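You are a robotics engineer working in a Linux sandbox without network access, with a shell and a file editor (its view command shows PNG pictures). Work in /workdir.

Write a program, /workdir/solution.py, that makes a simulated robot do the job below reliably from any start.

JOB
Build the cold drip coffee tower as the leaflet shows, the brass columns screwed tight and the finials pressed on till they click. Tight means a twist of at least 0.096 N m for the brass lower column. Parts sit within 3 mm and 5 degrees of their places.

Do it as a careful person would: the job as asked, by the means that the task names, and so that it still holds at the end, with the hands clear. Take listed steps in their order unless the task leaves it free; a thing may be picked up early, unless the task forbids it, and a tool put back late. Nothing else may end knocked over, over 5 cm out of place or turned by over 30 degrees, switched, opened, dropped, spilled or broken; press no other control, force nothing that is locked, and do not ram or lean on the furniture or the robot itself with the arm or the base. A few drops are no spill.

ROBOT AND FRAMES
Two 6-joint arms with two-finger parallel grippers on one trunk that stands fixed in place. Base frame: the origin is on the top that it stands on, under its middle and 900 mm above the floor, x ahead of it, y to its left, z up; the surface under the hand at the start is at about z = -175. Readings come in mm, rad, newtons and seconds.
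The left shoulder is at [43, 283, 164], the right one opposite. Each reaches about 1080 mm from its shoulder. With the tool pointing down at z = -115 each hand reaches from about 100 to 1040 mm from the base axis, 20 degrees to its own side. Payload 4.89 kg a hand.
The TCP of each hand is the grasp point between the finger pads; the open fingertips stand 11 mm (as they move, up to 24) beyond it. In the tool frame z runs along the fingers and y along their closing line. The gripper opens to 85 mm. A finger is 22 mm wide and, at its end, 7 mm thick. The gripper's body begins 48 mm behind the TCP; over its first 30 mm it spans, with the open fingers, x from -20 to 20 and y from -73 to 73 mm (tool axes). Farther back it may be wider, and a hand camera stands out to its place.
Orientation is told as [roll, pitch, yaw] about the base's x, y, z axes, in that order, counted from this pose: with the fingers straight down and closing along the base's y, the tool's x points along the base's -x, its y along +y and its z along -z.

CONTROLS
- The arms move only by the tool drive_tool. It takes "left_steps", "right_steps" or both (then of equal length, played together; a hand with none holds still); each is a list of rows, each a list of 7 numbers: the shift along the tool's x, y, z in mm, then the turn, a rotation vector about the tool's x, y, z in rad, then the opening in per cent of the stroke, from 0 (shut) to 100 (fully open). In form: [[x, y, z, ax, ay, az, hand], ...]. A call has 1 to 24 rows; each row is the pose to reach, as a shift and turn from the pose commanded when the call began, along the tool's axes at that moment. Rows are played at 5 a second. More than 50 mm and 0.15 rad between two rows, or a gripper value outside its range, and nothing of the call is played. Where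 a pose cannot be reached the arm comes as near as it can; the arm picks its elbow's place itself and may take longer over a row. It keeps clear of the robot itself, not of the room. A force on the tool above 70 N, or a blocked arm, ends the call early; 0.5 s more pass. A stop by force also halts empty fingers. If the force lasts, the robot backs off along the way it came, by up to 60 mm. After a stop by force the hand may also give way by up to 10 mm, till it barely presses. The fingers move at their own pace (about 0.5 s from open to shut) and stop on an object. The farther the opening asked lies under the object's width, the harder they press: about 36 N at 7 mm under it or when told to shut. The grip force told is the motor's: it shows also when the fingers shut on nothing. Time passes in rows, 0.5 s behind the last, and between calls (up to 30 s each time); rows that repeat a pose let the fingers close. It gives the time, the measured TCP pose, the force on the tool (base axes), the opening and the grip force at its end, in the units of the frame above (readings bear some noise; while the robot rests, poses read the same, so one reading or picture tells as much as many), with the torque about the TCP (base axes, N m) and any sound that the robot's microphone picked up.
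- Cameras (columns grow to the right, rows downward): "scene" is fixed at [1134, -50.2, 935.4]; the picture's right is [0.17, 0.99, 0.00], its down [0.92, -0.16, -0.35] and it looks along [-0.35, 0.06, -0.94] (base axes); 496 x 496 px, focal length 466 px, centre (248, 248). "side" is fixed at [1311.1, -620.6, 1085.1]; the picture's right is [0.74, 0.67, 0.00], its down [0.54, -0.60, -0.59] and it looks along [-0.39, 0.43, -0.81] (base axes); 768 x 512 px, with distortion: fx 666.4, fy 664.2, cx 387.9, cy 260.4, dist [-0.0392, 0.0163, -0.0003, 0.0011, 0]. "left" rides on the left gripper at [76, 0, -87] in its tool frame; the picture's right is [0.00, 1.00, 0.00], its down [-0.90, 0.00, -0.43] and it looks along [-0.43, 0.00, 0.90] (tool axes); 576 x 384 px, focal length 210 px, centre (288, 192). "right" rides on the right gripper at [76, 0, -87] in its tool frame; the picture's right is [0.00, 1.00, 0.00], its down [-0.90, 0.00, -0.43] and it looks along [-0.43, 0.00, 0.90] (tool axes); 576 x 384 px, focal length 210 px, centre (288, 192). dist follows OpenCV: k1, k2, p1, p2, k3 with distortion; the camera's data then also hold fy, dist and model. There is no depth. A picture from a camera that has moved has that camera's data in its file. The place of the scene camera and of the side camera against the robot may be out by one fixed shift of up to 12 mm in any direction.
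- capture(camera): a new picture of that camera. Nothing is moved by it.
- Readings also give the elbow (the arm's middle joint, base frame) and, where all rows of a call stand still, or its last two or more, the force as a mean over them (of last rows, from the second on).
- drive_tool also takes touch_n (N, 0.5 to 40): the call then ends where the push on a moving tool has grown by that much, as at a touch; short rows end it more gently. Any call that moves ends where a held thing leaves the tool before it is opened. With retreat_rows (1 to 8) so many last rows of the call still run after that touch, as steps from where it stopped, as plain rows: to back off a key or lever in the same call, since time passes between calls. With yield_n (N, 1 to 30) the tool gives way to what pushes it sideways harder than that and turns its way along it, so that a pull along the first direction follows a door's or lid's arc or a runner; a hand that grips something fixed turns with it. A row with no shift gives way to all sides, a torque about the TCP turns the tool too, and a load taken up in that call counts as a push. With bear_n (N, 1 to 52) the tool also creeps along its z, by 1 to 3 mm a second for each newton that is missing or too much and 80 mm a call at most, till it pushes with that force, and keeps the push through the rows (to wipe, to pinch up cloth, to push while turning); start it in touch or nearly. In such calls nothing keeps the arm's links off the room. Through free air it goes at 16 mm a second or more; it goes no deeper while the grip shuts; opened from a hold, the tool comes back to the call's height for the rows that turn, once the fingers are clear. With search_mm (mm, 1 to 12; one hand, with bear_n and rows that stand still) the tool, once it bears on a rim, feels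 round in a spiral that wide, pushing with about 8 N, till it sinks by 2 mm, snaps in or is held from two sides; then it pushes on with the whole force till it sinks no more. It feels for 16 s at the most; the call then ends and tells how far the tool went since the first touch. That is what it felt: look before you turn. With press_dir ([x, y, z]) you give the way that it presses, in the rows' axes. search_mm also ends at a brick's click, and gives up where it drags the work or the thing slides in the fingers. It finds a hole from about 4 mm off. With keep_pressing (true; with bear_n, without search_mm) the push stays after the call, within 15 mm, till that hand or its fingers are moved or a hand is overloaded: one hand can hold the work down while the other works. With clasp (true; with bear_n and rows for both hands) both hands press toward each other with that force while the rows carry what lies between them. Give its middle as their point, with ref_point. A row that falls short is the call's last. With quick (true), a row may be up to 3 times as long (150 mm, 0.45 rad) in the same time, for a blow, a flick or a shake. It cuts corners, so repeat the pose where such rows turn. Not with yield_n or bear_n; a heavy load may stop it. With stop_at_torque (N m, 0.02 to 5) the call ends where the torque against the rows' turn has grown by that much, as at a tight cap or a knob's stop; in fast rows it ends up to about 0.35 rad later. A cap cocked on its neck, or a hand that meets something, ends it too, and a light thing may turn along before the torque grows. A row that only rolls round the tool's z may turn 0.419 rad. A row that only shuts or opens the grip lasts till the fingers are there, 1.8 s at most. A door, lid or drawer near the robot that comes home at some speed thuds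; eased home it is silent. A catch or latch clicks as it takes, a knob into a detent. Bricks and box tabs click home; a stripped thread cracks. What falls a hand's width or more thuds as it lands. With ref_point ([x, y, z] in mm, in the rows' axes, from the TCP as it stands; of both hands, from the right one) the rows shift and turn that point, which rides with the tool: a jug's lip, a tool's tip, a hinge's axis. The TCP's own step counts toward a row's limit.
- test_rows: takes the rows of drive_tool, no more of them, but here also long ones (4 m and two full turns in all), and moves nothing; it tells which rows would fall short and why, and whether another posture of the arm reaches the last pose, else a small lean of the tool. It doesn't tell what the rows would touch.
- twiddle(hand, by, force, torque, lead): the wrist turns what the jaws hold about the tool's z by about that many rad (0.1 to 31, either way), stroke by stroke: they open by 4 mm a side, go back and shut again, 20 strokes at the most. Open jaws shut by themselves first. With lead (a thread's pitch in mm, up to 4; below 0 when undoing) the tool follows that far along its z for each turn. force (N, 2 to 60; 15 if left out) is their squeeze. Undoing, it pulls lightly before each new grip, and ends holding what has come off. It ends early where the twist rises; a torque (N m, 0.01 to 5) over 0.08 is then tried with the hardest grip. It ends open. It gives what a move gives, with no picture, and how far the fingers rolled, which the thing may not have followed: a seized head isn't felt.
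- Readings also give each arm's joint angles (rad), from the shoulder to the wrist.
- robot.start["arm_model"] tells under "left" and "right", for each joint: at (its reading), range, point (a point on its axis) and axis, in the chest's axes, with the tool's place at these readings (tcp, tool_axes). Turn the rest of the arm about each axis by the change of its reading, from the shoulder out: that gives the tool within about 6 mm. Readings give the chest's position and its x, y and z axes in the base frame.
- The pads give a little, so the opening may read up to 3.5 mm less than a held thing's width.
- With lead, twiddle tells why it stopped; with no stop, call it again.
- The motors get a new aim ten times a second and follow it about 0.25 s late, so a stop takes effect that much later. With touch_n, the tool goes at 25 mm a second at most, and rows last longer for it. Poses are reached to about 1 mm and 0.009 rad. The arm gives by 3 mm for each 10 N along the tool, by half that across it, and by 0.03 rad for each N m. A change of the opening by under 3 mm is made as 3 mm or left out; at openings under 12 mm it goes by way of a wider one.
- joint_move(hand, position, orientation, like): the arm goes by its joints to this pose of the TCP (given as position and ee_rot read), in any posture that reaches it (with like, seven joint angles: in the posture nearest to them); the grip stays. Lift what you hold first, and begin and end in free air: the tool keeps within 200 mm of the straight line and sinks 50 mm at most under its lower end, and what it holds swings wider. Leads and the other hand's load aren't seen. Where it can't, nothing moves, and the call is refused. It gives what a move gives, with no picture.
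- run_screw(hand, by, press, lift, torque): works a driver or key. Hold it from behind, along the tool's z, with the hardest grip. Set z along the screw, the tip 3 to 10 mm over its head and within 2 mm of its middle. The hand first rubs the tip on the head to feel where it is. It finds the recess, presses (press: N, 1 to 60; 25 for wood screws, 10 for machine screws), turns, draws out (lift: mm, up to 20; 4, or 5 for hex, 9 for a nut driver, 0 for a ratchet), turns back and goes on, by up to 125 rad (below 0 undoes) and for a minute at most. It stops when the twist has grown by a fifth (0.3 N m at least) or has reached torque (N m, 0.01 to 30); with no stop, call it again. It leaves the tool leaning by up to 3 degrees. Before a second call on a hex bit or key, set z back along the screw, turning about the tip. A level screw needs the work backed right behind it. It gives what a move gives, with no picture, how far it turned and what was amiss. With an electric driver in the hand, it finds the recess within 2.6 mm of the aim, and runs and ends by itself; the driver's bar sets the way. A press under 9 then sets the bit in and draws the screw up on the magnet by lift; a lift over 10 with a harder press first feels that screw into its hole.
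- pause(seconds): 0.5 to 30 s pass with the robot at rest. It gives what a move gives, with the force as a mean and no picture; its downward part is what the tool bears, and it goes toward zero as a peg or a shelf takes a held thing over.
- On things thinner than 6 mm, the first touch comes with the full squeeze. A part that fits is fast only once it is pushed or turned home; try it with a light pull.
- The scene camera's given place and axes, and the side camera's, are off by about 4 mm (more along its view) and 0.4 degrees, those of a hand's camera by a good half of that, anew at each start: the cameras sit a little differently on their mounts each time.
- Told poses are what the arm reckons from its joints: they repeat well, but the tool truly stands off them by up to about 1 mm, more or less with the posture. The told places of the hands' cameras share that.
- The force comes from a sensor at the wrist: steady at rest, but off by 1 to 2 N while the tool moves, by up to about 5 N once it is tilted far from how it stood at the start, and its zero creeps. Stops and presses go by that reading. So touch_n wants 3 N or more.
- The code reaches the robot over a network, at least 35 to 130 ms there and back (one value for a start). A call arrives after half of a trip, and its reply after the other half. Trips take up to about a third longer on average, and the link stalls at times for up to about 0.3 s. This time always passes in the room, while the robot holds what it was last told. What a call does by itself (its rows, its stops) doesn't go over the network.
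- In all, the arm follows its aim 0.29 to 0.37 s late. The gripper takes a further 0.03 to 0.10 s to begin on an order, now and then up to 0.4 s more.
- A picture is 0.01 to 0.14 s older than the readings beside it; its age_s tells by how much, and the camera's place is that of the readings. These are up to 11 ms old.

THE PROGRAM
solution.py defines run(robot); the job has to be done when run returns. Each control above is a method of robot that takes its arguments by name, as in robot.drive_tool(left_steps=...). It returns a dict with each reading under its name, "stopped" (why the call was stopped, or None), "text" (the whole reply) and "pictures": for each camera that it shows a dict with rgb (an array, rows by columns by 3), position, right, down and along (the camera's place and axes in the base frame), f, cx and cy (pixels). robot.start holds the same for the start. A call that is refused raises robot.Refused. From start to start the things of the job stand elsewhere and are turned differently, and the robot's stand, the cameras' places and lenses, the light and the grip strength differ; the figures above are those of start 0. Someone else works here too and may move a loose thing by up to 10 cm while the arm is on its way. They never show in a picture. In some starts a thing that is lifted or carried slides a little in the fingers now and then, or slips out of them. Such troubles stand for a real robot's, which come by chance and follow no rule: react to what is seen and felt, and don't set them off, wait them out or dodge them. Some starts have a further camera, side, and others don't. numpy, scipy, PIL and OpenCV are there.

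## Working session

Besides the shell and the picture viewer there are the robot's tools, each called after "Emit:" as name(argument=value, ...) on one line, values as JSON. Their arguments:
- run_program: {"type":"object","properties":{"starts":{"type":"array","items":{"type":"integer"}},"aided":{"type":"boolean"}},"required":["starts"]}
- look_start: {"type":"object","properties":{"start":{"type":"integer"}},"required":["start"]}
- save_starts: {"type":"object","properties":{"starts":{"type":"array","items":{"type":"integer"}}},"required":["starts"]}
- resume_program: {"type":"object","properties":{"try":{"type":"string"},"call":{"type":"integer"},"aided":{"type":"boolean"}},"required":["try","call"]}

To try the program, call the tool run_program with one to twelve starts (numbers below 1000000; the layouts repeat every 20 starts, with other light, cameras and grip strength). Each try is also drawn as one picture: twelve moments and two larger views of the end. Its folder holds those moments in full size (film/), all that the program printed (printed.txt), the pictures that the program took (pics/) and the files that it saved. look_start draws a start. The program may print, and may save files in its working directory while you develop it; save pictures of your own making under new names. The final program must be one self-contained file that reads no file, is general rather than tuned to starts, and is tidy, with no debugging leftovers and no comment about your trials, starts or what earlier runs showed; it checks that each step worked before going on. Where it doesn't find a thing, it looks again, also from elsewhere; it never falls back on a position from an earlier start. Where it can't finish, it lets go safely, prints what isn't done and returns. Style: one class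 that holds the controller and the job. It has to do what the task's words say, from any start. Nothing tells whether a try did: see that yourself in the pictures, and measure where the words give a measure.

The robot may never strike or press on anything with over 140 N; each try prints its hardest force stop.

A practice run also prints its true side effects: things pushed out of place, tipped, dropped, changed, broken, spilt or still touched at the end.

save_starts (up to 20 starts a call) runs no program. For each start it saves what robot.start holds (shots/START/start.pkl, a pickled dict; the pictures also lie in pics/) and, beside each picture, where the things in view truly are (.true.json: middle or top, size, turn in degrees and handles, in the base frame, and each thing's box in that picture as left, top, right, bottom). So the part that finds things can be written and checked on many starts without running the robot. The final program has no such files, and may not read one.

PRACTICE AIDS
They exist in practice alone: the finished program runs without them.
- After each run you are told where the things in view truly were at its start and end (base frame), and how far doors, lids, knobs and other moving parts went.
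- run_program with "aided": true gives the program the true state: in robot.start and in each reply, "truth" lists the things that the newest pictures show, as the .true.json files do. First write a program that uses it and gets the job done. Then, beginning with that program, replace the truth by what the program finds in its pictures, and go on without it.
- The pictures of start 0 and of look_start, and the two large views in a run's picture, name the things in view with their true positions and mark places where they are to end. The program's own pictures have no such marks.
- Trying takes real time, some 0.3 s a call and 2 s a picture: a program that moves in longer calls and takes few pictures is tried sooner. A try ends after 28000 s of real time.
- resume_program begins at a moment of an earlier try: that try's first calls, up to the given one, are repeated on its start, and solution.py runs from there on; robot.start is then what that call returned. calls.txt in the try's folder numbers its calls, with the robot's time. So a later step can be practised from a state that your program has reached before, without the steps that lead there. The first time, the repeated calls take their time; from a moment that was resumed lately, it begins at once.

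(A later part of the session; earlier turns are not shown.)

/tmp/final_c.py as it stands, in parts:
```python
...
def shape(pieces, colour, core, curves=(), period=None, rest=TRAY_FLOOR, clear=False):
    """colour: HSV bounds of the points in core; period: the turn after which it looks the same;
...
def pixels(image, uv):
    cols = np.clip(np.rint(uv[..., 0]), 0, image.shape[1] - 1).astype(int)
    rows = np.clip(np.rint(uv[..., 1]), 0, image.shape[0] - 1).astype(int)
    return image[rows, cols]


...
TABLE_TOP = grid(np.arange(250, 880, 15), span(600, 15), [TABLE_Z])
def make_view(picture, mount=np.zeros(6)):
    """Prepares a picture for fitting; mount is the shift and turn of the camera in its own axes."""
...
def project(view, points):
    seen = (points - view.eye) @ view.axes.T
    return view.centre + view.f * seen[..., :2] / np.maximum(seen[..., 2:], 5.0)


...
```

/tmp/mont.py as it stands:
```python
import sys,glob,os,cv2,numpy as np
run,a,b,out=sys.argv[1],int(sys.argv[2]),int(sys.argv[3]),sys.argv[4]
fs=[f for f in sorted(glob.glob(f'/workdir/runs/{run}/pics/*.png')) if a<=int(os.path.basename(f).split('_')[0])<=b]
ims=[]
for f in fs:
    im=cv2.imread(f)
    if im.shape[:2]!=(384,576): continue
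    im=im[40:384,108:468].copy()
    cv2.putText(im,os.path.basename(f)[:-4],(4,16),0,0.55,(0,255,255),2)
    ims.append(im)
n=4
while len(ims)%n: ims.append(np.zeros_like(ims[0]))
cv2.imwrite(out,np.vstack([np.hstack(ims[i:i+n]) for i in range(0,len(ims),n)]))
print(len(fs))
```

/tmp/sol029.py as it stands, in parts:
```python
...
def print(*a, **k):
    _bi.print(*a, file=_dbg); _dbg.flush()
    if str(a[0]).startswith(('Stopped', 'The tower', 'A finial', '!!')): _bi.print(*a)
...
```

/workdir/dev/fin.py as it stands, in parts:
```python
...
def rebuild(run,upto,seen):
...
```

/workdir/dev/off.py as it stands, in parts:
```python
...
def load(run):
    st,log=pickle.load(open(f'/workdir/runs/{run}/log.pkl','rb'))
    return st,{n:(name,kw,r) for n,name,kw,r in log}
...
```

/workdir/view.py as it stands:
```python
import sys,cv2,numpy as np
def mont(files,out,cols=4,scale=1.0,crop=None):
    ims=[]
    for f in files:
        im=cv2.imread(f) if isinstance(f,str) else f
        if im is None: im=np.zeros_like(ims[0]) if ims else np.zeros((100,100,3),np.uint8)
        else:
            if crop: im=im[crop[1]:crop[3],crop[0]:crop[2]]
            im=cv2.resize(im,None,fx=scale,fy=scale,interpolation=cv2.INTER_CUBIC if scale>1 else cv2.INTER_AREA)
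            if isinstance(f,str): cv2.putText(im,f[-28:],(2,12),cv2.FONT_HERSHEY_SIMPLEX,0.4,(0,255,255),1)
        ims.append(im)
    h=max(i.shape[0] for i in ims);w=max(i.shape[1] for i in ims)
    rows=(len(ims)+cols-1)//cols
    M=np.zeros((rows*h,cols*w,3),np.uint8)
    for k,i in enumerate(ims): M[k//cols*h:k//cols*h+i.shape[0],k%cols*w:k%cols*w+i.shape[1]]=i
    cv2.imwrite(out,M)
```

View /tmp/a.png

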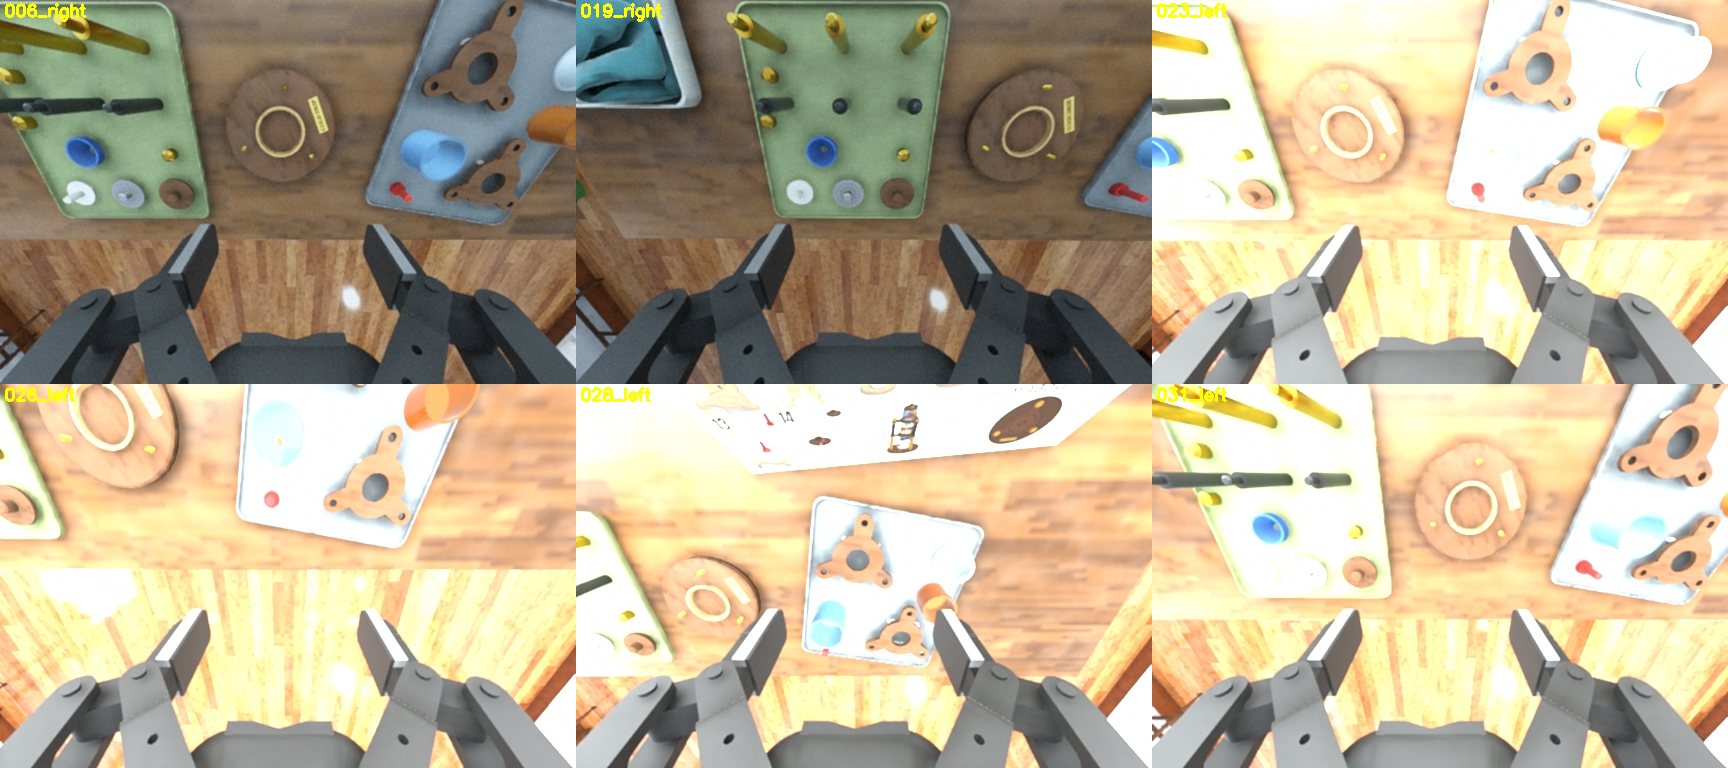

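```bash
cd /workdir; ls shots | tr '\n' ' '; cat > /tmp/expo.py <<'E'
import cv2,numpy as np,glob,os,re,json
exec(open('/workdir/dev/off.py').read())
rows={}
for d in sorted(glob.glob('/workdir/runs/*_start*'))+sorted(glob.glob('/workdir/shots/*')):
    s=int(re.findall(r'\d+',os.path.basename(d))[-1])
    for hand in ('left','right','scene'):
        f=f'{d}/pics/000_{hand}.png'
        if not os.path.exists(f) or (s,hand) in rows: continue
        j=json.load(open(f[:-4]+'.json')); j['rgb']=cv2.imread(f)[...,::-1].copy()
        v=make_view(j); uv=project(v,TABLE_TOP); rgb=j['rgb'].astype(np.float32)/255
        r,g,b=c=pixels(rgb,uv[pixels(v.free,uv)>0]).T
        wood=c[:,(r>0.2)&(g<0.9*r)&(b<0.75*r)&(b<g)]
        rows[s,hand]=(np.median(wood,axis=1) if wood.shape[1] else np.zeros(3), (rgb.min(axis=2)>0.97).mean(), np.median(rgb[345:375,250:330]), wood.shape[1])
for hand in ('left','right','scene'):
    L=sorted([(v[0][1],k[0],v) for k,v in rows.items() if k[1]==hand])
    print(hand,len(L))
    for g,s,v in L[:4]+L[-12:]: print('  ',s,v[0].round(2),'white',round(v[1],3),'palm',round(float(v[2]),2),v[3])
E
python3 /tmp/expo.py
```

```text
0 1 10 11 12 13 14 15 16 17 18 19 2 3 4 5 6 7 8 9 left 120
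   235 [0.32 0.24 0.19] white 0.0 palm 0.12 1207
   217 [0.35 0.27 0.19] white 0.0 palm 0.13 1208
   15 [0.36 0.27 0.2 ] white 0.0 palm 0.13 1052
   251 [0.37 0.28 0.22] white 0.001 palm 0.14 1256
   6 [0.58 0.45 0.34] white 0.014 palm 0.34 776
   122 [0.62 0.45 0.33] white 0.016 palm 0.35 1476
   255 [0.59 0.45 0.35] white 0.014 palm 0.38 911
   17 [0.62 0.45 0.34] white 0.01 palm 0.34 1209
   159 [0.58 0.45 0.34] white 0.013 palm 0.38 1078
   212 [0.58 0.45 0.35] white 0.014 palm 0.33 973
   201 [0.58 0.47 0.38] white 0.019 palm 0.38 877
   0 [0.6  0.47 0.36] white 0.01 palm 0.38 781
   239 [0.64 0.47 0.36] white 0.007 palm 0.39 935
   220 [0.6  0.48 0.36] white 0.016 palm 0.35 988
   253 [0.6  0.48 0.37] white 0.056 palm 0.34 1055
   252 [0.97 0.75 0.58] white 0.097 palm 0.38 772
right 120
   251 [0.34 0.26 0.19] white 0.0 palm 0.12 1144
   217 [0.35 0.26 0.19] white 0.001 palm 0.12 1169
   211 [0.35 0.27 0.2 ] white 0.0 palm 0.13 1256
   216 [0.37 0.27 0.2 ] white 0.0 palm 0.13 1277
   0 [0.59 0.46 0.34] white 0.006 palm 0.4 824
   113 [0.62 0.46 0.35] white 0.009 palm 0.44 1093
   122 [0.6  0.46 0.35] white 0.007 palm 0.44 958
   201 [0.53 0.46 0.37] white 0.001 palm 0.41 304
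   207 [0.59 0.47 0.35] white 0.015 palm 0.41 833
   231 [0.61 0.47 0.34] white 0.006 palm 0.42 707
   127 [0.61 0.47 0.36] white 0.014 palm 0.45 808
   159 [0.6  0.47 0.35] white 0.006 palm 0.44 719
   237 [0.64 0.48 0.36] white 0.009 palm 0.44 1005
   129 [0.62 0.49 0.36] white 0.007 palm 0.42 744
   156 [0.64 0.49 0.38] white 0.008 palm 0.46 961
   222 [0.65 0.52 0.4 ] white 0.011 palm 0.44 561
scene 120
   235 [0.35 0.27 0.22] white 0.0 palm 0.25 1394
   209 [0.34 0.28 0.22] white 0.0 palm 0.26 1081
   15 [0.39 0.31 0.24] white 0.0 palm 0.29 1428
   155 [0.41 0.32 0.24] white 0.0 palm 0.31 1561
   0 [0.54 0.42 0.33] white 0.006 palm 0.33 1540
   115 [0.55 0.42 0.32] white 0.006 palm 0.39 1815
   125 [0.55 0.42 0.34] white 0.009 palm 0.35 1879
   129 [0.53 0.42 0.33] white 0.002 palm 0.33 1596
   140 [0.54 0.42 0.33] white 0.007 palm 0.42 1721
   154 [0.53 0.43 0.34] white 0.006 palm 0.39 1216
   160 [0.53 0.43 0.33] white 0.001 palm 0.41 1756
   6 [0.56 0.44 0.34] white 0.021 palm 0.36 1600
   122 [0.56 0.44 0.34] white 0.006 palm 0.38 1719
   242 [0.62 0.47 0.35] white 0.008 palm 0.49 1779
   224 [0.59 0.47 0.36] white 0.009 palm 0.53 1625
   127 [0.65 0.49 0.38] white 0.023 palm 0.41 1810
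```

```bash
cd /workdir; ls runs/043_start253/pics | grep png | tail -32 | tr '\n' ' '; tail -50 runs/043_start253/calls.txt | tr '\n' ';'; cat runs/043_start253/printed.txt
```

```text
245_right.png 252_right.png 254_right.png 258_right.png 262_right.png 269_right.png 271_right.png 275_right.png 278_right.png 286_right.png 288_right.png 292_right.png 295_right.png 302_right.png 306_left.png 310_left.png 316_left.png 319_left.png 321_left.png 323_left.png 325_left.png 327_left.png 329_left.png 331_left.png 333_left.png 335_left.png 337_left.png 340_left.png 342_left.png 344_left.png 346_left.png 348_left.png 265 789.7 s drive_tool;266 792.5 s drive_tool;267 793.7 s drive_tool;268 795.6 s drive_tool;269 797.5 s drive_tool;270 797.6 s capture;271 801.6 s drive_tool;272 805.1 s drive_tool;273 805.2 s capture;274 806.3 s drive_tool;275 808.5 s drive_tool;276 809.6 s drive_tool;277 809.7 s capture;278 810.9 s drive_tool;279 813.4 s drive_tool;280 814.4 s drive_tool;281 816.5 s drive_tool;282 818.3 s drive_tool;283 818.4 s capture;284 851.6 s drive_tool;285 851.7 s capture;286 854.9 s drive_tool;287 855.0 s capture;288 858.3 s drive_tool;289 858.4 s capture;290 861.6 s drive_tool;291 861.7 s capture;292 864.9 s drive_tool;293 865.0 s capture;294 884.1 s drive_tool;295 884.2 s capture;296 886.8 s drive_tool;297 886.9 s capture;298 890.0 s drive_tool;299 890.1 s capture;300 892.7 s drive_tool;301 892.8 s capture;302 895.3 s drive_tool;303 895.4 s capture;304 917.1 s drive_tool;305 917.2 s capture;306 920.5 s drive_tool;307 920.5 s capture;308 923.8 s drive_tool;309 923.9 s capture;310 927.1 s drive_tool;311 927.2 s capture;312 930.4 s drive_tool;313 930.5 s capture;314 946.4 s drive_tool;Stopped: a part lies beyond the reach of the left hand. Not fitted: shelf, finial, finial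, finial, chamber, valve, lid
```

```bash
cd /workdir; python3 - <<'E'
import cv2,numpy as np,glob,os
ims=[]
for f in ['runs/043_start252/pics/000_left.png','runs/043_start252/pics/000_right.png','runs/043_start253/pics/000_left.png','runs/043_start253/pics/000_right.png']:
    im=cv2.imread(f); cv2.putText(im,f[5:],(4,16),0,0.55,(0,255,255),2); ims.append(im)
cv2.imwrite('/tmp/a.png',np.vstack([np.hstack(ims[:2]),np.hstack(ims[2:])]))
E
cat runs/043_start252/pics/023_left.json; cat runs/043_start252/pics/000_left.json; python3 /tmp/mont.py 043_start253 306 348 /tmp/b.png
```

```text
{"position": [658.3, 60.4, 164.9], "right": [0.0009, 1.0, 0.0007], "down": [0.9028, -0.001, 0.4301], "along": [0.4301, 0.0002, -0.9028], "f": 209.6, "cx": 288.0, "cy": 192.0, "age_s": 0.025}{"position": [649.7, 265.5, 207.5], "right": [0.0005, 1.0, 0.0005], "down": [0.9028, -0.0007, 0.43], "along": [0.43, 0.0003, -0.9028], "f": 209.6, "cx": 288.0, "cy": 192.0, "age_s": 0.03}18
```

View /tmp/a.png

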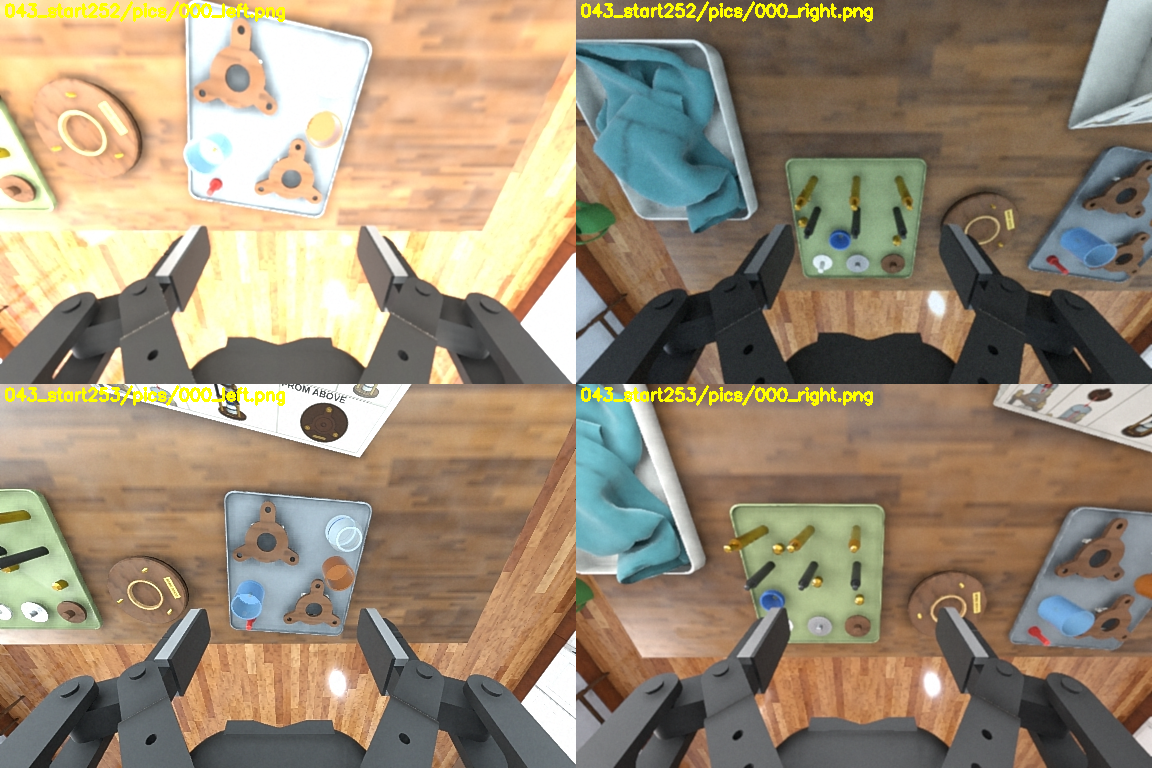

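View /tmp/b.png

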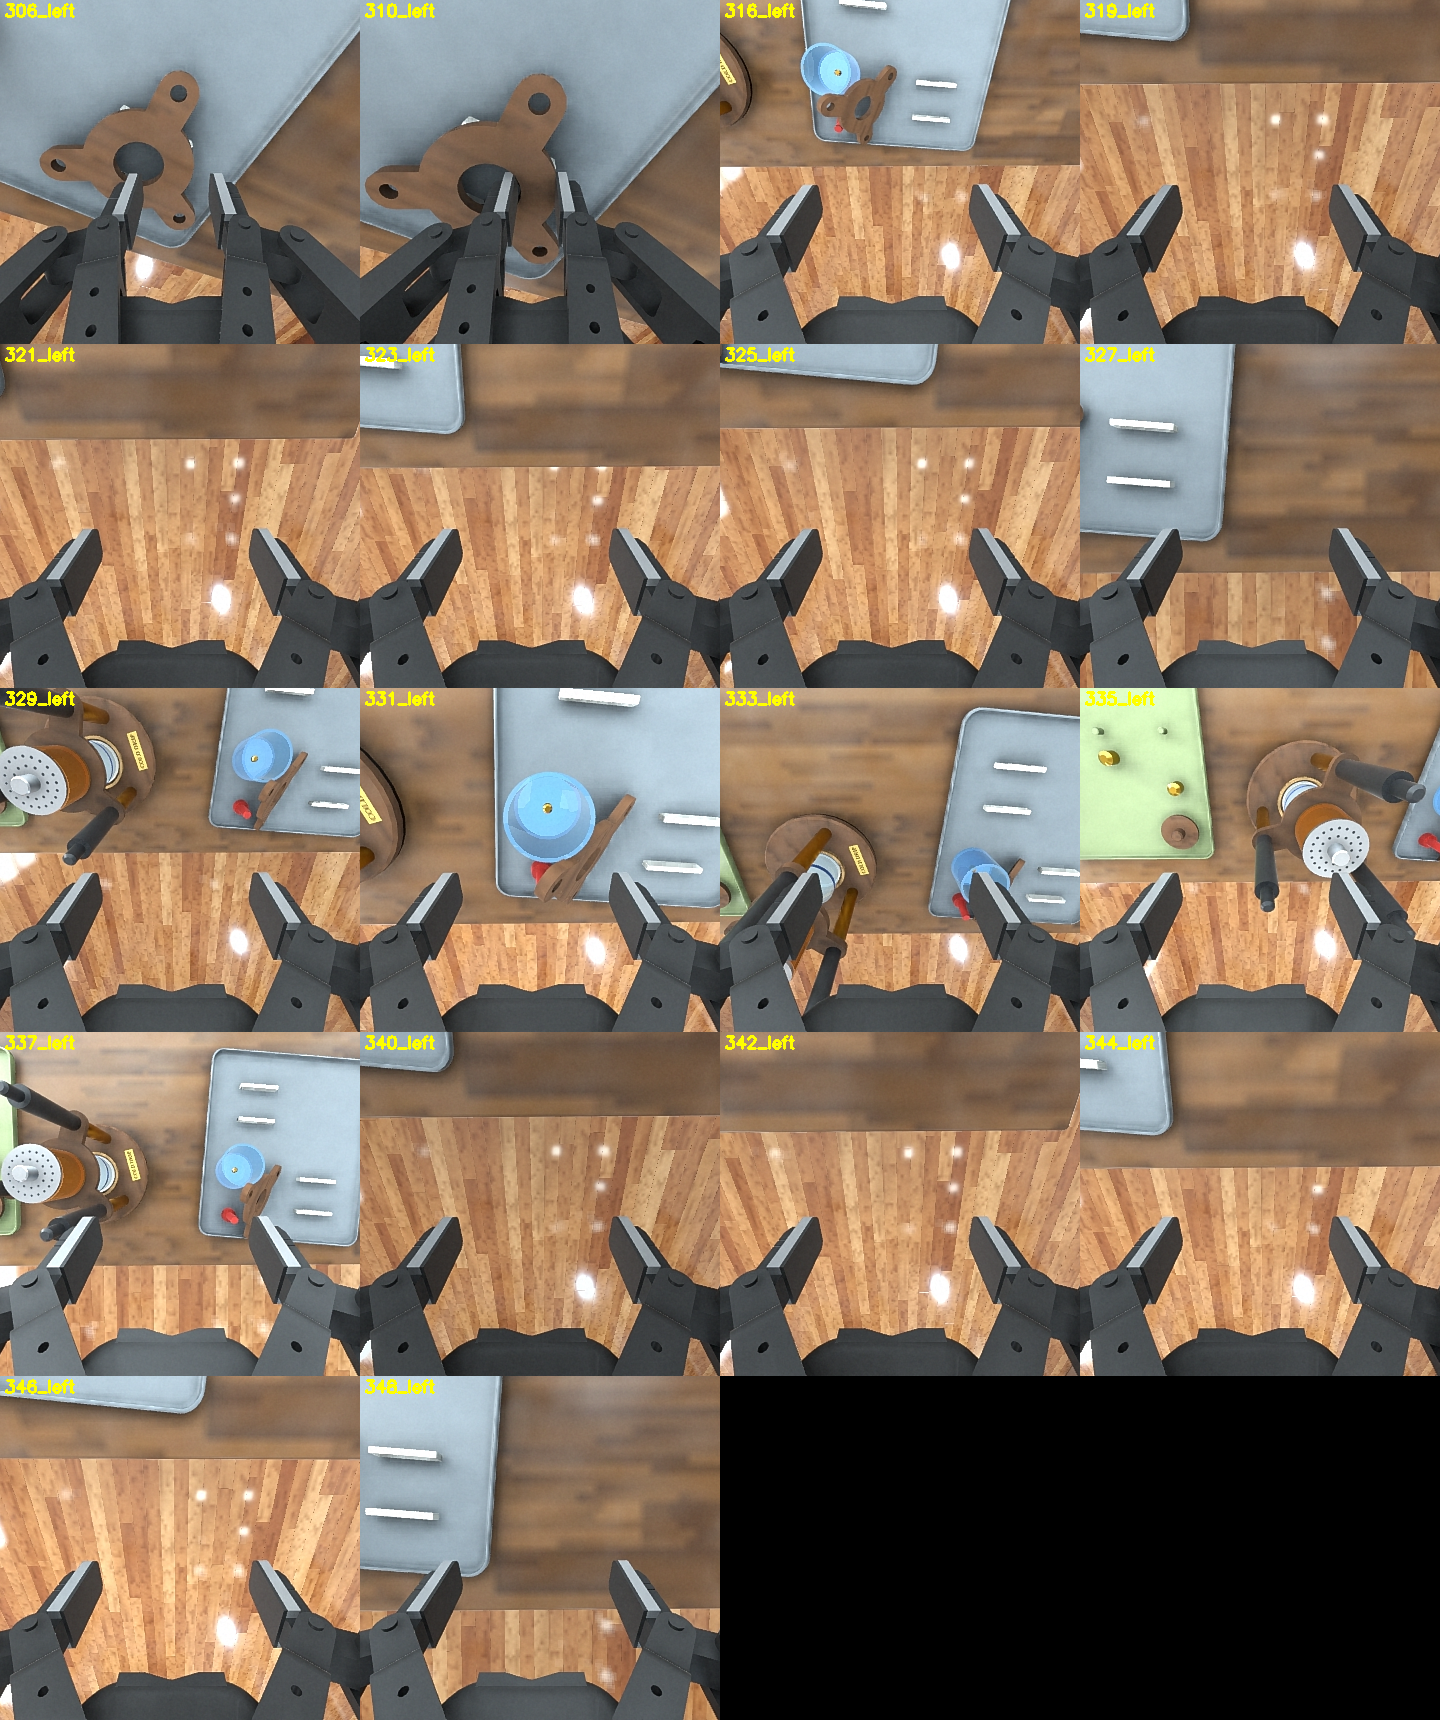

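```bash
cd /workdir; cat > /tmp/r253.py <<'E'
exec(open('/workdir/dev/fin.py').read())
run='043_start253'
b=rebuild(run,0,0)
KEYS='aim opening mount table_z fixtures loose tower fallen held mislaid felt sounds'.split()
def dump(b,f):
    import copy
    d={k:copy.copy(getattr(b,k)) for k in KEYS}
    pickle.dump(d,open(f,'wb'))
print([(i.kind,i.p.round()) for i in b.loose]); print(b.tower[0].p)
dump(b,'/tmp/s253.pkl')
E
python3 /tmp/r253.py; cat dev/devfoot.py; cat dev/scen.txt | head -40
```

```text
  stock brass column [ 605.3 -204.7 -169.7] 0.9
  stock brass column [ 605.4 -289.5 -169.7] 0.9
  stock black column [ 675.1 -374.3 -169.7] 0.86
  stock black column [ 675.2 -204.7 -169.7] 0.87
  stock black column [ 675.1 -289.6 -169.7] 0.86
  stock brass column [ 605.1 -374.1 -169.7] 0.8
  stock spreader [ 820.3 -289.6 -169.7] 0.87
  stock funnel [ 750.4 -379.6 -169.7] 0.86
  stock lid [ 819.6 -205.  -169.7] 0.84
  stock finial [ 750.1 -199.8 -169.7] 0.83
  stock filter [ 820.6 -374.8 -169.7] 0.82
  stock finial [ 639.2 -349.5 -169.7] 0.76
  stock finial [ 708.2 -283.6 -169.7] 0.73
  stock shelf [ 653.5  248.5 -157.7] 0.96
  stock shelf [ 805.7  345.5 -157.7] 0.93
  stock chamber [ 765.2  209.3 -169.7] 0.83
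  stock cup [ 709.4  383.3 -169.7] 0.81
  stock valve [ 836.8  203.8 -169.7] 0.8
  stock carafe [ 635.   389.7 -169.7] 0.74
[('brass column', array([ 605., -205., -170.])), ('brass column', array([ 605., -289., -170.])), ('black column', array([ 675., -374., -170.])), ('black column', array([ 675., -205., -170.])), ('black column', array([ 675., -290., -170.])), ('brass column', array([ 605., -374., -170.])), ('spreader', array([ 820., -290., -170.])), ('funnel', array([ 750., -380., -170.])), ('lid', array([ 820., -205., -170.])), ('finial', array([ 750., -200., -170.])), ('filter', array([ 821., -375., -170.])), ('finial', array([ 639., -349., -170.])), ('finial', array([ 708., -284., -170.])), ('shelf', array([ 654.,  249., -158.])), ('shelf', array([ 806.,  345., -158.])), ('chamber', array([ 765.,  209., -170.])), ('cup', array([ 709.,  383., -170.])), ('valve', array([ 837.,  204., -170.])), ('carafe', array([ 635.,  390., -170.]))]
[ 767.73388034  -14.45392058 -173.71346494]


# ================================================================ development harness
import pickle as _pk, time as _tm, traceback as _tb, sys as _sys, builtins as _bi
_LAY = [[669,-48],[684,-48],[715,-118],[659,-76],[730,-69],[779,-84],[757,-57],[748,-54],[672,-100],[708,-86],[713,-51],[775,-89],[713,-73],[768,-15],[665,1],[700,-113],[669,-132],[770,-23],[758,-55],[769,-95]]
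_dbg = None
def print(*a, **k):
    _bi.print(*a, file=_dbg); _dbg.flush()
    if str(a[0]).startswith(('Stopped', 'The tower', 'A finial', '!!')): _bi.print(*a)
class _Proxy:
    def __init__(s, r):
        s._r = r; s.start = r.start; s.Refused = r.Refused; s.n = _N0; s.log = []; s.drop = None; s.b = None
    def raw(s, name, **kw):
        r = getattr(s._r, name)(**kw); s.n += 1
        s.log.append((s.n, name, kw, r))
        extra = [l for l in r['text'].split('\n') if ('out of reach' in l or not l.startswith(('left', 'right', 'chest', 't:', 'fingers rolled', 'strokes'))) and name != 'capture' and 'changed by as much' not in l]
        if extra: print('      #%d' % s.n, name, [e[:130] for e in extra])
        if name == 'capture':
            print('      pic #%d' % s.n)
            b = s.b; lite = lambda t: (t.kind, t.p, t.R)
            r['_known'] = dict(tower=[lite(t) for t in b.fitted()], keys=list(b.tower), loose=[lite(t) for t in b.loose], held=b.held and lite(b.held), mount=dict(b.mount), table_z=b.table_z)
        return r
    def __getattr__(s, name):
        def call(**kw):
            if name == 'drive_tool' and s.drop is not None:
                key = [k for k in kw if k.endswith('_steps')][0]; rows = kw[key]; k = int(s.drop * (len(rows) - 1)); s.drop = None
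                wide = min(100, (s.b.width(key[:-6]) + 10) / .85)
                rows = rows[:k] + [r[:6] + [wide] for r in (rows[k:] + rows[-1:])[:2]]
                s.raw(name, **{key: rows[:24]})
                r = dict(s.raw(name, **{key: [[0] * 7]})); r['stopped'] = 'harness drop'
                print('!! dropped at', r[key[:-6] + '_position'], 'call', s.n)
                return r
            return s.raw(name, **kw)
        return call
def run(robot):
    global _dbg
    _dbg = open('debug.txt', 'w')
    px = _Proxy(robot); b = px.b = TowerBuilder(px); t0 = _tm.time(); c0 = _tm.process_time()
    base = [t['centre'][:2] for t in robot.start.get('truth', []) if 'base' in t['name']]
    lay = int(np.argmin(np.linalg.norm(np.array(_LAY) - base[0], axis=1))) if base else -1
    scen = dict(_SCEN.get(lay if not _RESUME else 'resume', {})); print('!! layout', lay, scen)
    keep = ('aim', 'opening', 'mount', 'table_z', 'fixtures', 'loose', 'tower', 'fallen', 'held', 'mislaid', 'felt', 'sounds')
    old = {k: getattr(b, k) for k in ('fit', 'attempt', 'carry', 'confirm', 'screw', 'calibrate', 'survey', 'park')}
    def fit(step):
        print('--- step', step.number, step.kind, 'call', px.n, 't', b.state['t'], 'real %.0f cpu %.0f' % (_tm.time() - t0, _tm.process_time() - c0))
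        if step.number > scen.get('stop', 99): raise RuntimeError('dev stop')
        b.tries = 0
        old['fit'](step)
        if b.tries > 1: print('!! step', step.number, step.kind, 'took', b.tries, 'attempts')
    def attempt(step):
        b.tries += 1; b.now = step.number
        _pk.dump({k: vars(b)[k] for k in keep}, open('state%d.pkl' % px.n, 'wb'))
        print(' -- attempt', b.tries, 'call', px.n)
        return old['attempt'](step)
    def carry(hand, step):
        if isinstance(scen.get(step.number), float): px.drop = scen.pop(step.number)
        return old['carry'](hand, step)
    def confirm(hand, step, seat):
        k = step.number; old['confirm'](hand, step, seat)
        if isinstance(scen.get(k), tuple) and k in b.tower:
            d = np.array(scen.pop(k)); item = b.tower[k]; g = b.best_grasp(hand, item)
            if b.take(hand, item, g):
                p, R = b.aim[hand]; b.drive(hand, [(p + 10 * UP, R), (p + 10 * UP + d, R)], pace=5); b.let_go(hand, seat); b.rise(hand, p[2] + 80)
                print('!! misplaced', [(t['centre'], t['tilt']) for t in b.state.get('truth', []) if 'spreader' in t['name']])
        if scen.get(k) == 'unconfirm' and k in b.tower:
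            scen.pop(k); del b.tower[k]
    def screw(hand, gap):
        k = b.now; ok = old['screw'](hand, gap)
        if scen.get(k) == 'torque':
            b.grip(hand, 0); r = px.raw('pause', seconds=1); print('!! torque0', r[hand + '_ft_torque'], r[hand + '_ee_rot'])
            sign = -1
            for i in range(12):
                p, R = b.aim[hand]; b.drive(hand, [(p, R @ turn([0, 0, sign * 0.012]))], hold=2)
                print('!! torque', i, b.state[hand + '_ft_torque'], b.state[hand + '_ee_rot'])
        if scen.get(k) == 'unscrew':
            scen.pop(k); b.unscrew(hand); return False
        return ok
    b.fit, b.attempt, b.carry, b.confirm, b.screw = fit, attempt, carry, confirm, screw
    try:
        if _RESUME:
            vars(b).update(_pk.load(open(_RESUME, 'rb')))
            for t in b.things(): t.shape = SHAPES[t.kind]
            step = b.to_do()[0]; b.tries = 0
            for _ in range(10):
                if step.number not in b.tower: b.attempt(step)
            if step.number not in b.tower: raise RuntimeError('resume failed')
            for _ in range(25):
                if b.to_do(): b.fit(b.to_do()[0])
            for h in SIDE: b.park(h)
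        else:
            b.build()
    except Exception:
        print('!!', _tb.format_exc())
    print('!! end call', px.n, 'sim %.0f real %.0f cpu %.0f' % (b.state['t'], _tm.time() - t0, _tm.process_time() - c0))
    _pk.dump((robot.start, px.log), open('log.pkl', 'wb'))
_SCEN = {}
```

Emit:
save_starts(starts=[5000,5001,5002,5003,5004,5005,5006,5007,5008,5009,5010,5011,5012,5013,5014,5015,5016,5017,5018,5019])

```text
shots/5000: start.pkl, pics/000_scene.true.json, pics/000_right.true.json, pics/000_left.true.json, pics/000_side.true.json
shots/5001: start.pkl, pics/000_scene.true.json, pics/000_right.true.json, pics/000_left.true.json, pics/000_side.true.json
shots/5002: start.pkl, pics/000_scene.true.json, pics/000_right.true.json, pics/000_left.true.json, pics/000_side.true.json
shots/5003: start.pkl, pics/000_scene.true.json, pics/000_right.true.json, pics/000_left.true.json, pics/000_side.true.json
shots/5004: start.pkl, pics/000_scene.true.json, pics/000_right.true.json, pics/000_left.true.json, pics/000_side.true.json
shots/5005: start.pkl, pics/000_scene.true.json, pics/000_right.true.json, pics/000_left.true.json, pics/000_side.true.json
shots/5006: start.pkl, pics/000_scene.true.json, pics/000_right.true.json, pics/000_left.true.json, pics/000_side.true.json
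shots/5007: start.pkl, pics/000_scene.true.json, pics/000_right.true.json, pics/000_left.true.json, pics/000_side.true.json
shots/5008: start.pkl, pics/000_scene.true.json, pics/000_right.true.json, pics/000_left.true.json, pics/000_side.true.json
shots/5009: start.pkl, pics/000_scene.true.json, pics/000_right.true.json, pics/000_left.true.json, pics/000_side.true.json
shots/5010: start.pkl, pics/000_scene.true.json, pics/000_right.true.json, pics/000_left.true.json, pics/000_side.true.json
shots/5011: start.pkl, pics/000_scene.true.json, pics/000_right.true.json, pics/000_left.true.json, pics/000_side.true.json
shots/5012: start.pkl, pics/000_scene.true.json, pics/000_right.true.json, pics/000_left.true.json, pics/000_side.true.json
shots/5013: start.pkl, pics/000_scene.true.json, pics/000_right.true.json, pics/000_left.true.json, pics/000_side.true.json
shots/5014: start.pkl, pics/000_scene.true.json, pics/000_right.true.json, pics/000_left.true.json, pics/000_side.true.json
shots/5015: start.pkl, pics/000_scene.true.json, pics/000_right.true.json, pics/000_left.true.json, pics/000_side.true.json
shots/5016: start.pkl, pics/000_scene.true.json, pics/000_right.true.json, pics/000_left.true.json, pics/000_side.true.json
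shots/5017: start.pkl, pics/000_scene.true.json, pics/000_right.true.json, pics/000_left.true.json, pics/000_side.true.json
shots/5018: start.pkl, pics/000_scene.true.json, pics/000_right.true.json, pics/000_left.true.json, pics/000_side.true.json
shots/5019: start.pkl, pics/000_scene.true.json, pics/000_right.true.json, pics/000_left.true.json, pics/000_side.true.json
```

Emit:
save_starts(starts=[5020,5021,5022,5023,5024,5025,5026,5027,5028,5029,5030,5031,5032,5033,5034,5035,5036,5037,5038,5039])

```text
shots/5020: start.pkl, pics/000_scene.true.json, pics/000_right.true.json, pics/000_left.true.json, pics/000_side.true.json
shots/5021: start.pkl, pics/000_scene.true.json, pics/000_right.true.json, pics/000_left.true.json, pics/000_side.true.json
shots/5022: start.pkl, pics/000_scene.true.json, pics/000_right.true.json, pics/000_left.true.json, pics/000_side.true.json
shots/5023: start.pkl, pics/000_scene.true.json, pics/000_right.true.json, pics/000_left.true.json, pics/000_side.true.json
shots/5024: start.pkl, pics/000_scene.true.json, pics/000_right.true.json, pics/000_left.true.json, pics/000_side.true.json
shots/5025: start.pkl, pics/000_scene.true.json, pics/000_right.true.json, pics/000_left.true.json, pics/000_side.true.json
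shots/5026: start.pkl, pics/000_scene.true.json, pics/000_right.true.json, pics/000_left.true.json, pics/000_side.true.json
shots/5027: start.pkl, pics/000_scene.true.json, pics/000_right.true.json, pics/000_left.true.json, pics/000_side.true.json
shots/5028: start.pkl, pics/000_scene.true.json, pics/000_right.true.json, pics/000_left.true.json, pics/000_side.true.json
shots/5029: start.pkl, pics/000_scene.true.json, pics/000_right.true.json, pics/000_left.true.json, pics/000_side.true.json
shots/5030: start.pkl, pics/000_scene.true.json, pics/000_right.true.json, pics/000_left.true.json, pics/000_side.true.json
shots/5031: start.pkl, pics/000_scene.true.json, pics/000_right.true.json, pics/000_left.true.json, pics/000_side.true.json
shots/5032: start.pkl, pics/000_scene.true.json, pics/000_right.true.json, pics/000_left.true.json, pics/000_side.true.json
shots/5033: start.pkl, pics/000_scene.true.json, pics/000_right.true.json, pics/000_left.true.json, pics/000_side.true.json
shots/5034: start.pkl, pics/000_scene.true.json, pics/000_right.true.json, pics/000_left.true.json, pics/000_side.true.json
shots/5035: start.pkl, pics/000_scene.true.json, pics/000_right.true.json, pics/000_left.true.json, pics/000_side.true.json
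shots/5036: start.pkl, pics/000_scene.true.json, pics/000_right.true.json, pics/000_left.true.json, pics/000_side.true.json
shots/5037: start.pkl, pics/000_scene.true.json, pics/000_right.true.json, pics/000_left.true.json, pics/000_side.true.json
shots/5038: start.pkl, pics/000_scene.true.json, pics/000_right.true.json, pics/000_left.true.json, pics/000_side.true.json
shots/5039: start.pkl, pics/000_scene.true.json, pics/000_right.true.json, pics/000_left.true.json, pics/000_side.true.json
```

Emit:
save_starts(starts=[5040,5041,5042,5043,5044,5045,5046,5047,5048,5049,5050,5051,5052,5053,5054,5055,5056,5057,5058,5059])

```text
shots/5040: start.pkl, pics/000_scene.true.json, pics/000_right.true.json, pics/000_left.true.json, pics/000_side.true.json
shots/5041: start.pkl, pics/000_scene.true.json, pics/000_right.true.json, pics/000_left.true.json, pics/000_side.true.json
shots/5042: start.pkl, pics/000_scene.true.json, pics/000_right.true.json, pics/000_left.true.json, pics/000_side.true.json
shots/5043: start.pkl, pics/000_scene.true.json, pics/000_right.true.json, pics/000_left.true.json, pics/000_side.true.json
shots/5044: start.pkl, pics/000_scene.true.json, pics/000_right.true.json, pics/000_left.true.json, pics/000_side.true.json
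shots/5045: start.pkl, pics/000_scene.true.json, pics/000_right.true.json, pics/000_left.true.json, pics/000_side.true.json
shots/5046: start.pkl, pics/000_scene.true.json, pics/000_right.true.json, pics/000_left.true.json, pics/000_side.true.json
shots/5047: start.pkl, pics/000_scene.true.json, pics/000_right.true.json, pics/000_left.true.json, pics/000_side.true.json
shots/5048: start.pkl, pics/000_scene.true.json, pics/000_right.true.json, pics/000_left.true.json, pics/000_side.true.json
shots/5049: start.pkl, pics/000_scene.true.json, pics/000_right.true.json, pics/000_left.true.json, pics/000_side.true.json
shots/5050: start.pkl, pics/000_scene.true.json, pics/000_right.true.json, pics/000_left.true.json, pics/000_side.true.json
shots/5051: start.pkl, pics/000_scene.true.json, pics/000_right.true.json, pics/000_left.true.json, pics/000_side.true.json
shots/5052: start.pkl, pics/000_scene.true.json, pics/000_right.true.json, pics/000_left.true.json, pics/000_side.true.json
shots/5053: start.pkl, pics/000_scene.true.json, pics/000_right.true.json, pics/000_left.true.json, pics/000_side.true.json
shots/5054: start.pkl, pics/000_scene.true.json, pics/000_right.true.json, pics/000_left.true.json, pics/000_side.true.json
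shots/5055: start.pkl, pics/000_scene.true.json, pics/000_right.true.json, pics/000_left.true.json, pics/000_side.true.json
shots/5056: start.pkl, pics/000_scene.true.json, pics/000_right.true.json, pics/000_left.true.json, pics/000_side.true.json
shots/5057: start.pkl, pics/000_scene.true.json, pics/000_right.true.json, pics/000_left.true.json, pics/000_side.true.json
shots/5058: start.pkl, pics/000_scene.true.json, pics/000_right.true.json, pics/000_left.true.json, pics/000_side.true.json
shots/5059: start.pkl, pics/000_scene.true.json, pics/000_right.true.json, pics/000_left.true.json, pics/000_side.true.json
```

Emit:
save_starts(starts=[5060,5061,5062,5063,5064,5065,5066,5067,5068,5069,5070,5071,5072,5073,5074,5075,5076,5077,5078,5079])

```text
shots/5060: start.pkl, pics/000_scene.true.json, pics/000_right.true.json, pics/000_left.true.json, pics/000_side.true.json
shots/5061: start.pkl, pics/000_scene.true.json, pics/000_right.true.json, pics/000_left.true.json, pics/000_side.true.json
shots/5062: start.pkl, pics/000_scene.true.json, pics/000_right.true.json, pics/000_left.true.json, pics/000_side.true.json
shots/5063: start.pkl, pics/000_scene.true.json, pics/000_right.true.json, pics/000_left.true.json, pics/000_side.true.json
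shots/5064: start.pkl, pics/000_scene.true.json, pics/000_right.true.json, pics/000_left.true.json, pics/000_side.true.json
shots/5065: start.pkl, pics/000_scene.true.json, pics/000_right.true.json, pics/000_left.true.json, pics/000_side.true.json
shots/5066: start.pkl, pics/000_scene.true.json, pics/000_right.true.json, pics/000_left.true.json, pics/000_side.true.json
shots/5067: start.pkl, pics/000_scene.true.json, pics/000_right.true.json, pics/000_left.true.json, pics/000_side.true.json
shots/5068: start.pkl, pics/000_scene.true.json, pics/000_right.true.json, pics/000_left.true.json, pics/000_side.true.json
shots/5069: start.pkl, pics/000_scene.true.json, pics/000_right.true.json, pics/000_left.true.json, pics/000_side.true.json
shots/5070: start.pkl, pics/000_scene.true.json, pics/000_right.true.json, pics/000_left.true.json, pics/000_side.true.json
shots/5071: start.pkl, pics/000_scene.true.json, pics/000_right.true.json, pics/000_left.true.json, pics/000_side.true.json
shots/5072: start.pkl, pics/000_scene.true.json, pics/000_right.true.json, pics/000_left.true.json, pics/000_side.true.json
shots/5073: start.pkl, pics/000_scene.true.json, pics/000_right.true.json, pics/000_left.true.json, pics/000_side.true.json
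shots/5074: start.pkl, pics/000_scene.true.json, pics/000_right.true.json, pics/000_left.true.json, pics/000_side.true.json
shots/5075: start.pkl, pics/000_scene.true.json, pics/000_right.true.json, pics/000_left.true.json, pics/000_side.true.json
shots/5076: start.pkl, pics/000_scene.true.json, pics/000_right.true.json, pics/000_left.true.json, pics/000_side.true.json
shots/5077: start.pkl, pics/000_scene.true.json, pics/000_right.true.json, pics/000_left.true.json, pics/000_side.true.json
shots/5078: start.pkl, pics/000_scene.true.json, pics/000_right.true.json, pics/000_left.true.json, pics/000_side.true.json
shots/5079: start.pkl, pics/000_scene.true.json, pics/000_right.true.json, pics/000_left.true.json, pics/000_side.true.json
```

Emit:
save_starts(starts=[5080,5081,5082,5083,5084,5085,5086,5087,5088,5089,5090,5091,5092,5093,5094,5095,5096,5097,5098,5099])

```text
shots/5080: start.pkl, pics/000_scene.true.json, pics/000_right.true.json, pics/000_left.true.json, pics/000_side.true.json
shots/5081: start.pkl, pics/000_scene.true.json, pics/000_right.true.json, pics/000_left.true.json, pics/000_side.true.json
shots/5082: start.pkl, pics/000_scene.true.json, pics/000_right.true.json, pics/000_left.true.json, pics/000_side.true.json
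shots/5083: start.pkl, pics/000_scene.true.json, pics/000_right.true.json, pics/000_left.true.json, pics/000_side.true.json
shots/5084: start.pkl, pics/000_scene.true.json, pics/000_right.true.json, pics/000_left.true.json, pics/000_side.true.json
shots/5085: start.pkl, pics/000_scene.true.json, pics/000_right.true.json, pics/000_left.true.json, pics/000_side.true.json
shots/5086: start.pkl, pics/000_scene.true.json, pics/000_right.true.json, pics/000_left.true.json, pics/000_side.true.json
shots/5087: start.pkl, pics/000_scene.true.json, pics/000_right.true.json, pics/000_left.true.json, pics/000_side.true.json
shots/5088: start.pkl, pics/000_scene.true.json, pics/000_right.true.json, pics/000_left.true.json, pics/000_side.true.json
shots/5089: start.pkl, pics/000_scene.true.json, pics/000_right.true.json, pics/000_left.true.json, pics/000_side.true.json
shots/5090: start.pkl, pics/000_scene.true.json, pics/000_right.true.json, pics/000_left.true.json, pics/000_side.true.json
shots/5091: start.pkl, pics/000_scene.true.json, pics/000_right.true.json, pics/000_left.true.json, pics/000_side.true.json
shots/5092: start.pkl, pics/000_scene.true.json, pics/000_right.true.json, pics/000_left.true.json, pics/000_side.true.json
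shots/5093: start.pkl, pics/000_scene.true.json, pics/000_right.true.json, pics/000_left.true.json, pics/000_side.true.json
shots/5094: start.pkl, pics/000_scene.true.json, pics/000_right.true.json, pics/000_left.true.json, pics/000_side.true.json
shots/5095: start.pkl, pics/000_scene.true.json, pics/000_right.true.json, pics/000_left.true.json, pics/000_side.true.json
shots/5096: start.pkl, pics/000_scene.true.json, pics/000_right.true.json, pics/000_left.true.json, pics/000_side.true.json
shots/5097: start.pkl, pics/000_scene.true.json, pics/000_right.true.json, pics/000_left.true.json, pics/000_side.true.json
shots/5098: start.pkl, pics/000_scene.true.json, pics/000_right.true.json, pics/000_left.true.json, pics/000_side.true.json
shots/5099: start.pkl, pics/000_scene.true.json, pics/000_right.true.json, pics/000_left.true.json, pics/000_side.true.json
```

```bash
cd /workdir; python3 /tmp/expo.py | awk 'NR%17==1 || (NR%17>=13) || NR%17==0 || NR%17==2'
```

```text
left 220
   5056 [0.27 0.22 0.17] white 0.001 palm 0.09 910
   5051 [0.65 0.5  0.39] white 0.042 palm 0.38 1202
   5045 [0.62 0.51 0.39] white 0.027 palm 0.38 857
   5044 [0.69 0.53 0.4 ] white 0.025 palm 0.42 1155
   5063 [0.83 0.68 0.54] white 0.044 palm 0.52 860
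   252 [0.97 0.75 0.58] white 0.097 palm 0.38 772
right 220
   5099 [0.32 0.24 0.17] white 0.0 palm 0.11 1310
   5077 [0.64 0.5  0.38] white 0.007 palm 0.48 891
   5045 [0.62 0.5  0.38] white 0.01 palm 0.44 848
   5037 [0.65 0.51 0.37] white 0.006 palm 0.48 857
   222 [0.65 0.52 0.4 ] white 0.011 palm 0.44 561
   5044 [0.71 0.53 0.4 ] white 0.008 palm 0.52 796
scene 220
   5056 [0.34 0.27 0.2 ] white 0.0 palm 0.29 1641
   5017 [0.57 0.46 0.37] white 0.008 palm 0.44 1616
   242 [0.62 0.47 0.35] white 0.008 palm 0.49 1779
   224 [0.59 0.47 0.36] white 0.009 palm 0.53 1625
   5037 [0.61 0.47 0.36] white 0.016 palm 0.47 1709
   127 [0.65 0.49 0.38] white 0.023 palm 0.41 1810
```

```bash
cd /workdir; python3 - <<'E'
import cv2,numpy as np,glob,os
ims=[]
for f in ['shots/5063/pics/000_left.png','shots/5063/pics/000_right.png','shots/5044/pics/000_left.png','shots/5044/pics/000_right.png']:
    im=cv2.imread(f); cv2.putText(im,f[5:],(4,16),0,0.55,(0,255,255),2); ims.append(im)
cv2.imwrite('/tmp/a.png',np.vstack([np.hstack(ims[:2]),np.hstack(ims[2:])]))
for run in ['043_start252','043_start253']:
  for f in sorted(glob.glob(f'runs/{run}/pics/*t.png'))[:24]:
    im=cv2.imread(f)[...,::-1]/255
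    print(f[-13:],'mean',im.mean().round(3),'lin',(im**2.2).mean().round(3),'median',np.median(im).round(2),'palm',np.median(im[345:375,250:330]).round(2))
E
```

```text
/000_left.png mean 0.755 lin 0.608 median 0.8 palm 0.38
000_right.png mean 0.375 lin 0.147 median 0.36 palm 0.15
006_right.png mean 0.417 lin 0.171 median 0.41 palm 0.29
008_right.png mean 0.358 lin 0.122 median 0.36 palm 0.2
011_right.png mean 0.406 lin 0.16 median 0.41 palm 0.29
014_right.png mean 0.389 lin 0.165 median 0.37 palm 0.16
016_right.png mean 0.365 lin 0.131 median 0.37 palm 0.17
019_right.png mean 0.373 lin 0.135 median 0.36 palm 0.27
/023_left.png mean 0.837 lin 0.722 median 0.93 palm 0.6
/026_left.png mean 0.806 lin 0.671 median 0.85 palm 0.58
/028_left.png mean 0.806 lin 0.676 median 0.88 palm 0.52
/031_left.png mean 0.807 lin 0.677 median 0.87 palm 0.62
/000_left.png mean 0.539 lin 0.307 median 0.51 palm 0.34
000_right.png mean 0.469 lin 0.223 median 0.45 palm 0.38
007_right.png mean 0.43 lin 0.186 median 0.41 palm 0.29
010_right.png mean 0.406 lin 0.163 median 0.38 palm 0.25
012_right.png mean 0.433 lin 0.19 median 0.42 palm 0.29
015_right.png mean 0.429 lin 0.206 median 0.4 palm 0.17
017_right.png mean 0.431 lin 0.197 median 0.42 palm 0.19
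020_right.png mean 0.446 lin 0.202 median 0.43 palm 0.32
/024_left.png mean 0.551 lin 0.317 median 0.54 palm 0.34
/027_left.png mean 0.504 lin 0.274 median 0.5 palm 0.21
/029_left.png mean 0.545 lin 0.31 median 0.54 palm 0.37
/032_left.png mean 0.489 lin 0.27 median 0.46 palm 0.2
/034_left.png mean 0.473 lin 0.224 median 0.46 palm 0.3
/037_left.png mean 0.543 lin 0.306 median 0.52 palm 0.35
041_right.png mean 0.436 lin 0.193 median 0.43 palm 0.27
046_right.png mean 0.458 lin 0.218 median 0.45 palm 0.24
050_right.png mean 0.44 lin 0.204 median 0.42 palm 0.21
063_right.png mean 0.449 lin 0.205 median 0.43 palm 0.29
065_right.png mean 0.425 lin 0.183 median 0.41 palm 0.27
070_right.png mean 0.413 lin 0.178 median 0.39 palm 0.21
073_right.png mean 0.401 lin 0.166 median 0.38 palm 0.2
086_right.png mean 0.476 lin 0.231 median 0.45 palm 0.31
088_right.png mean 0.446 lin 0.204 median 0.42 palm 0.29
092_right.png mean 0.46 lin 0.224 median 0.44 palm 0.25
```

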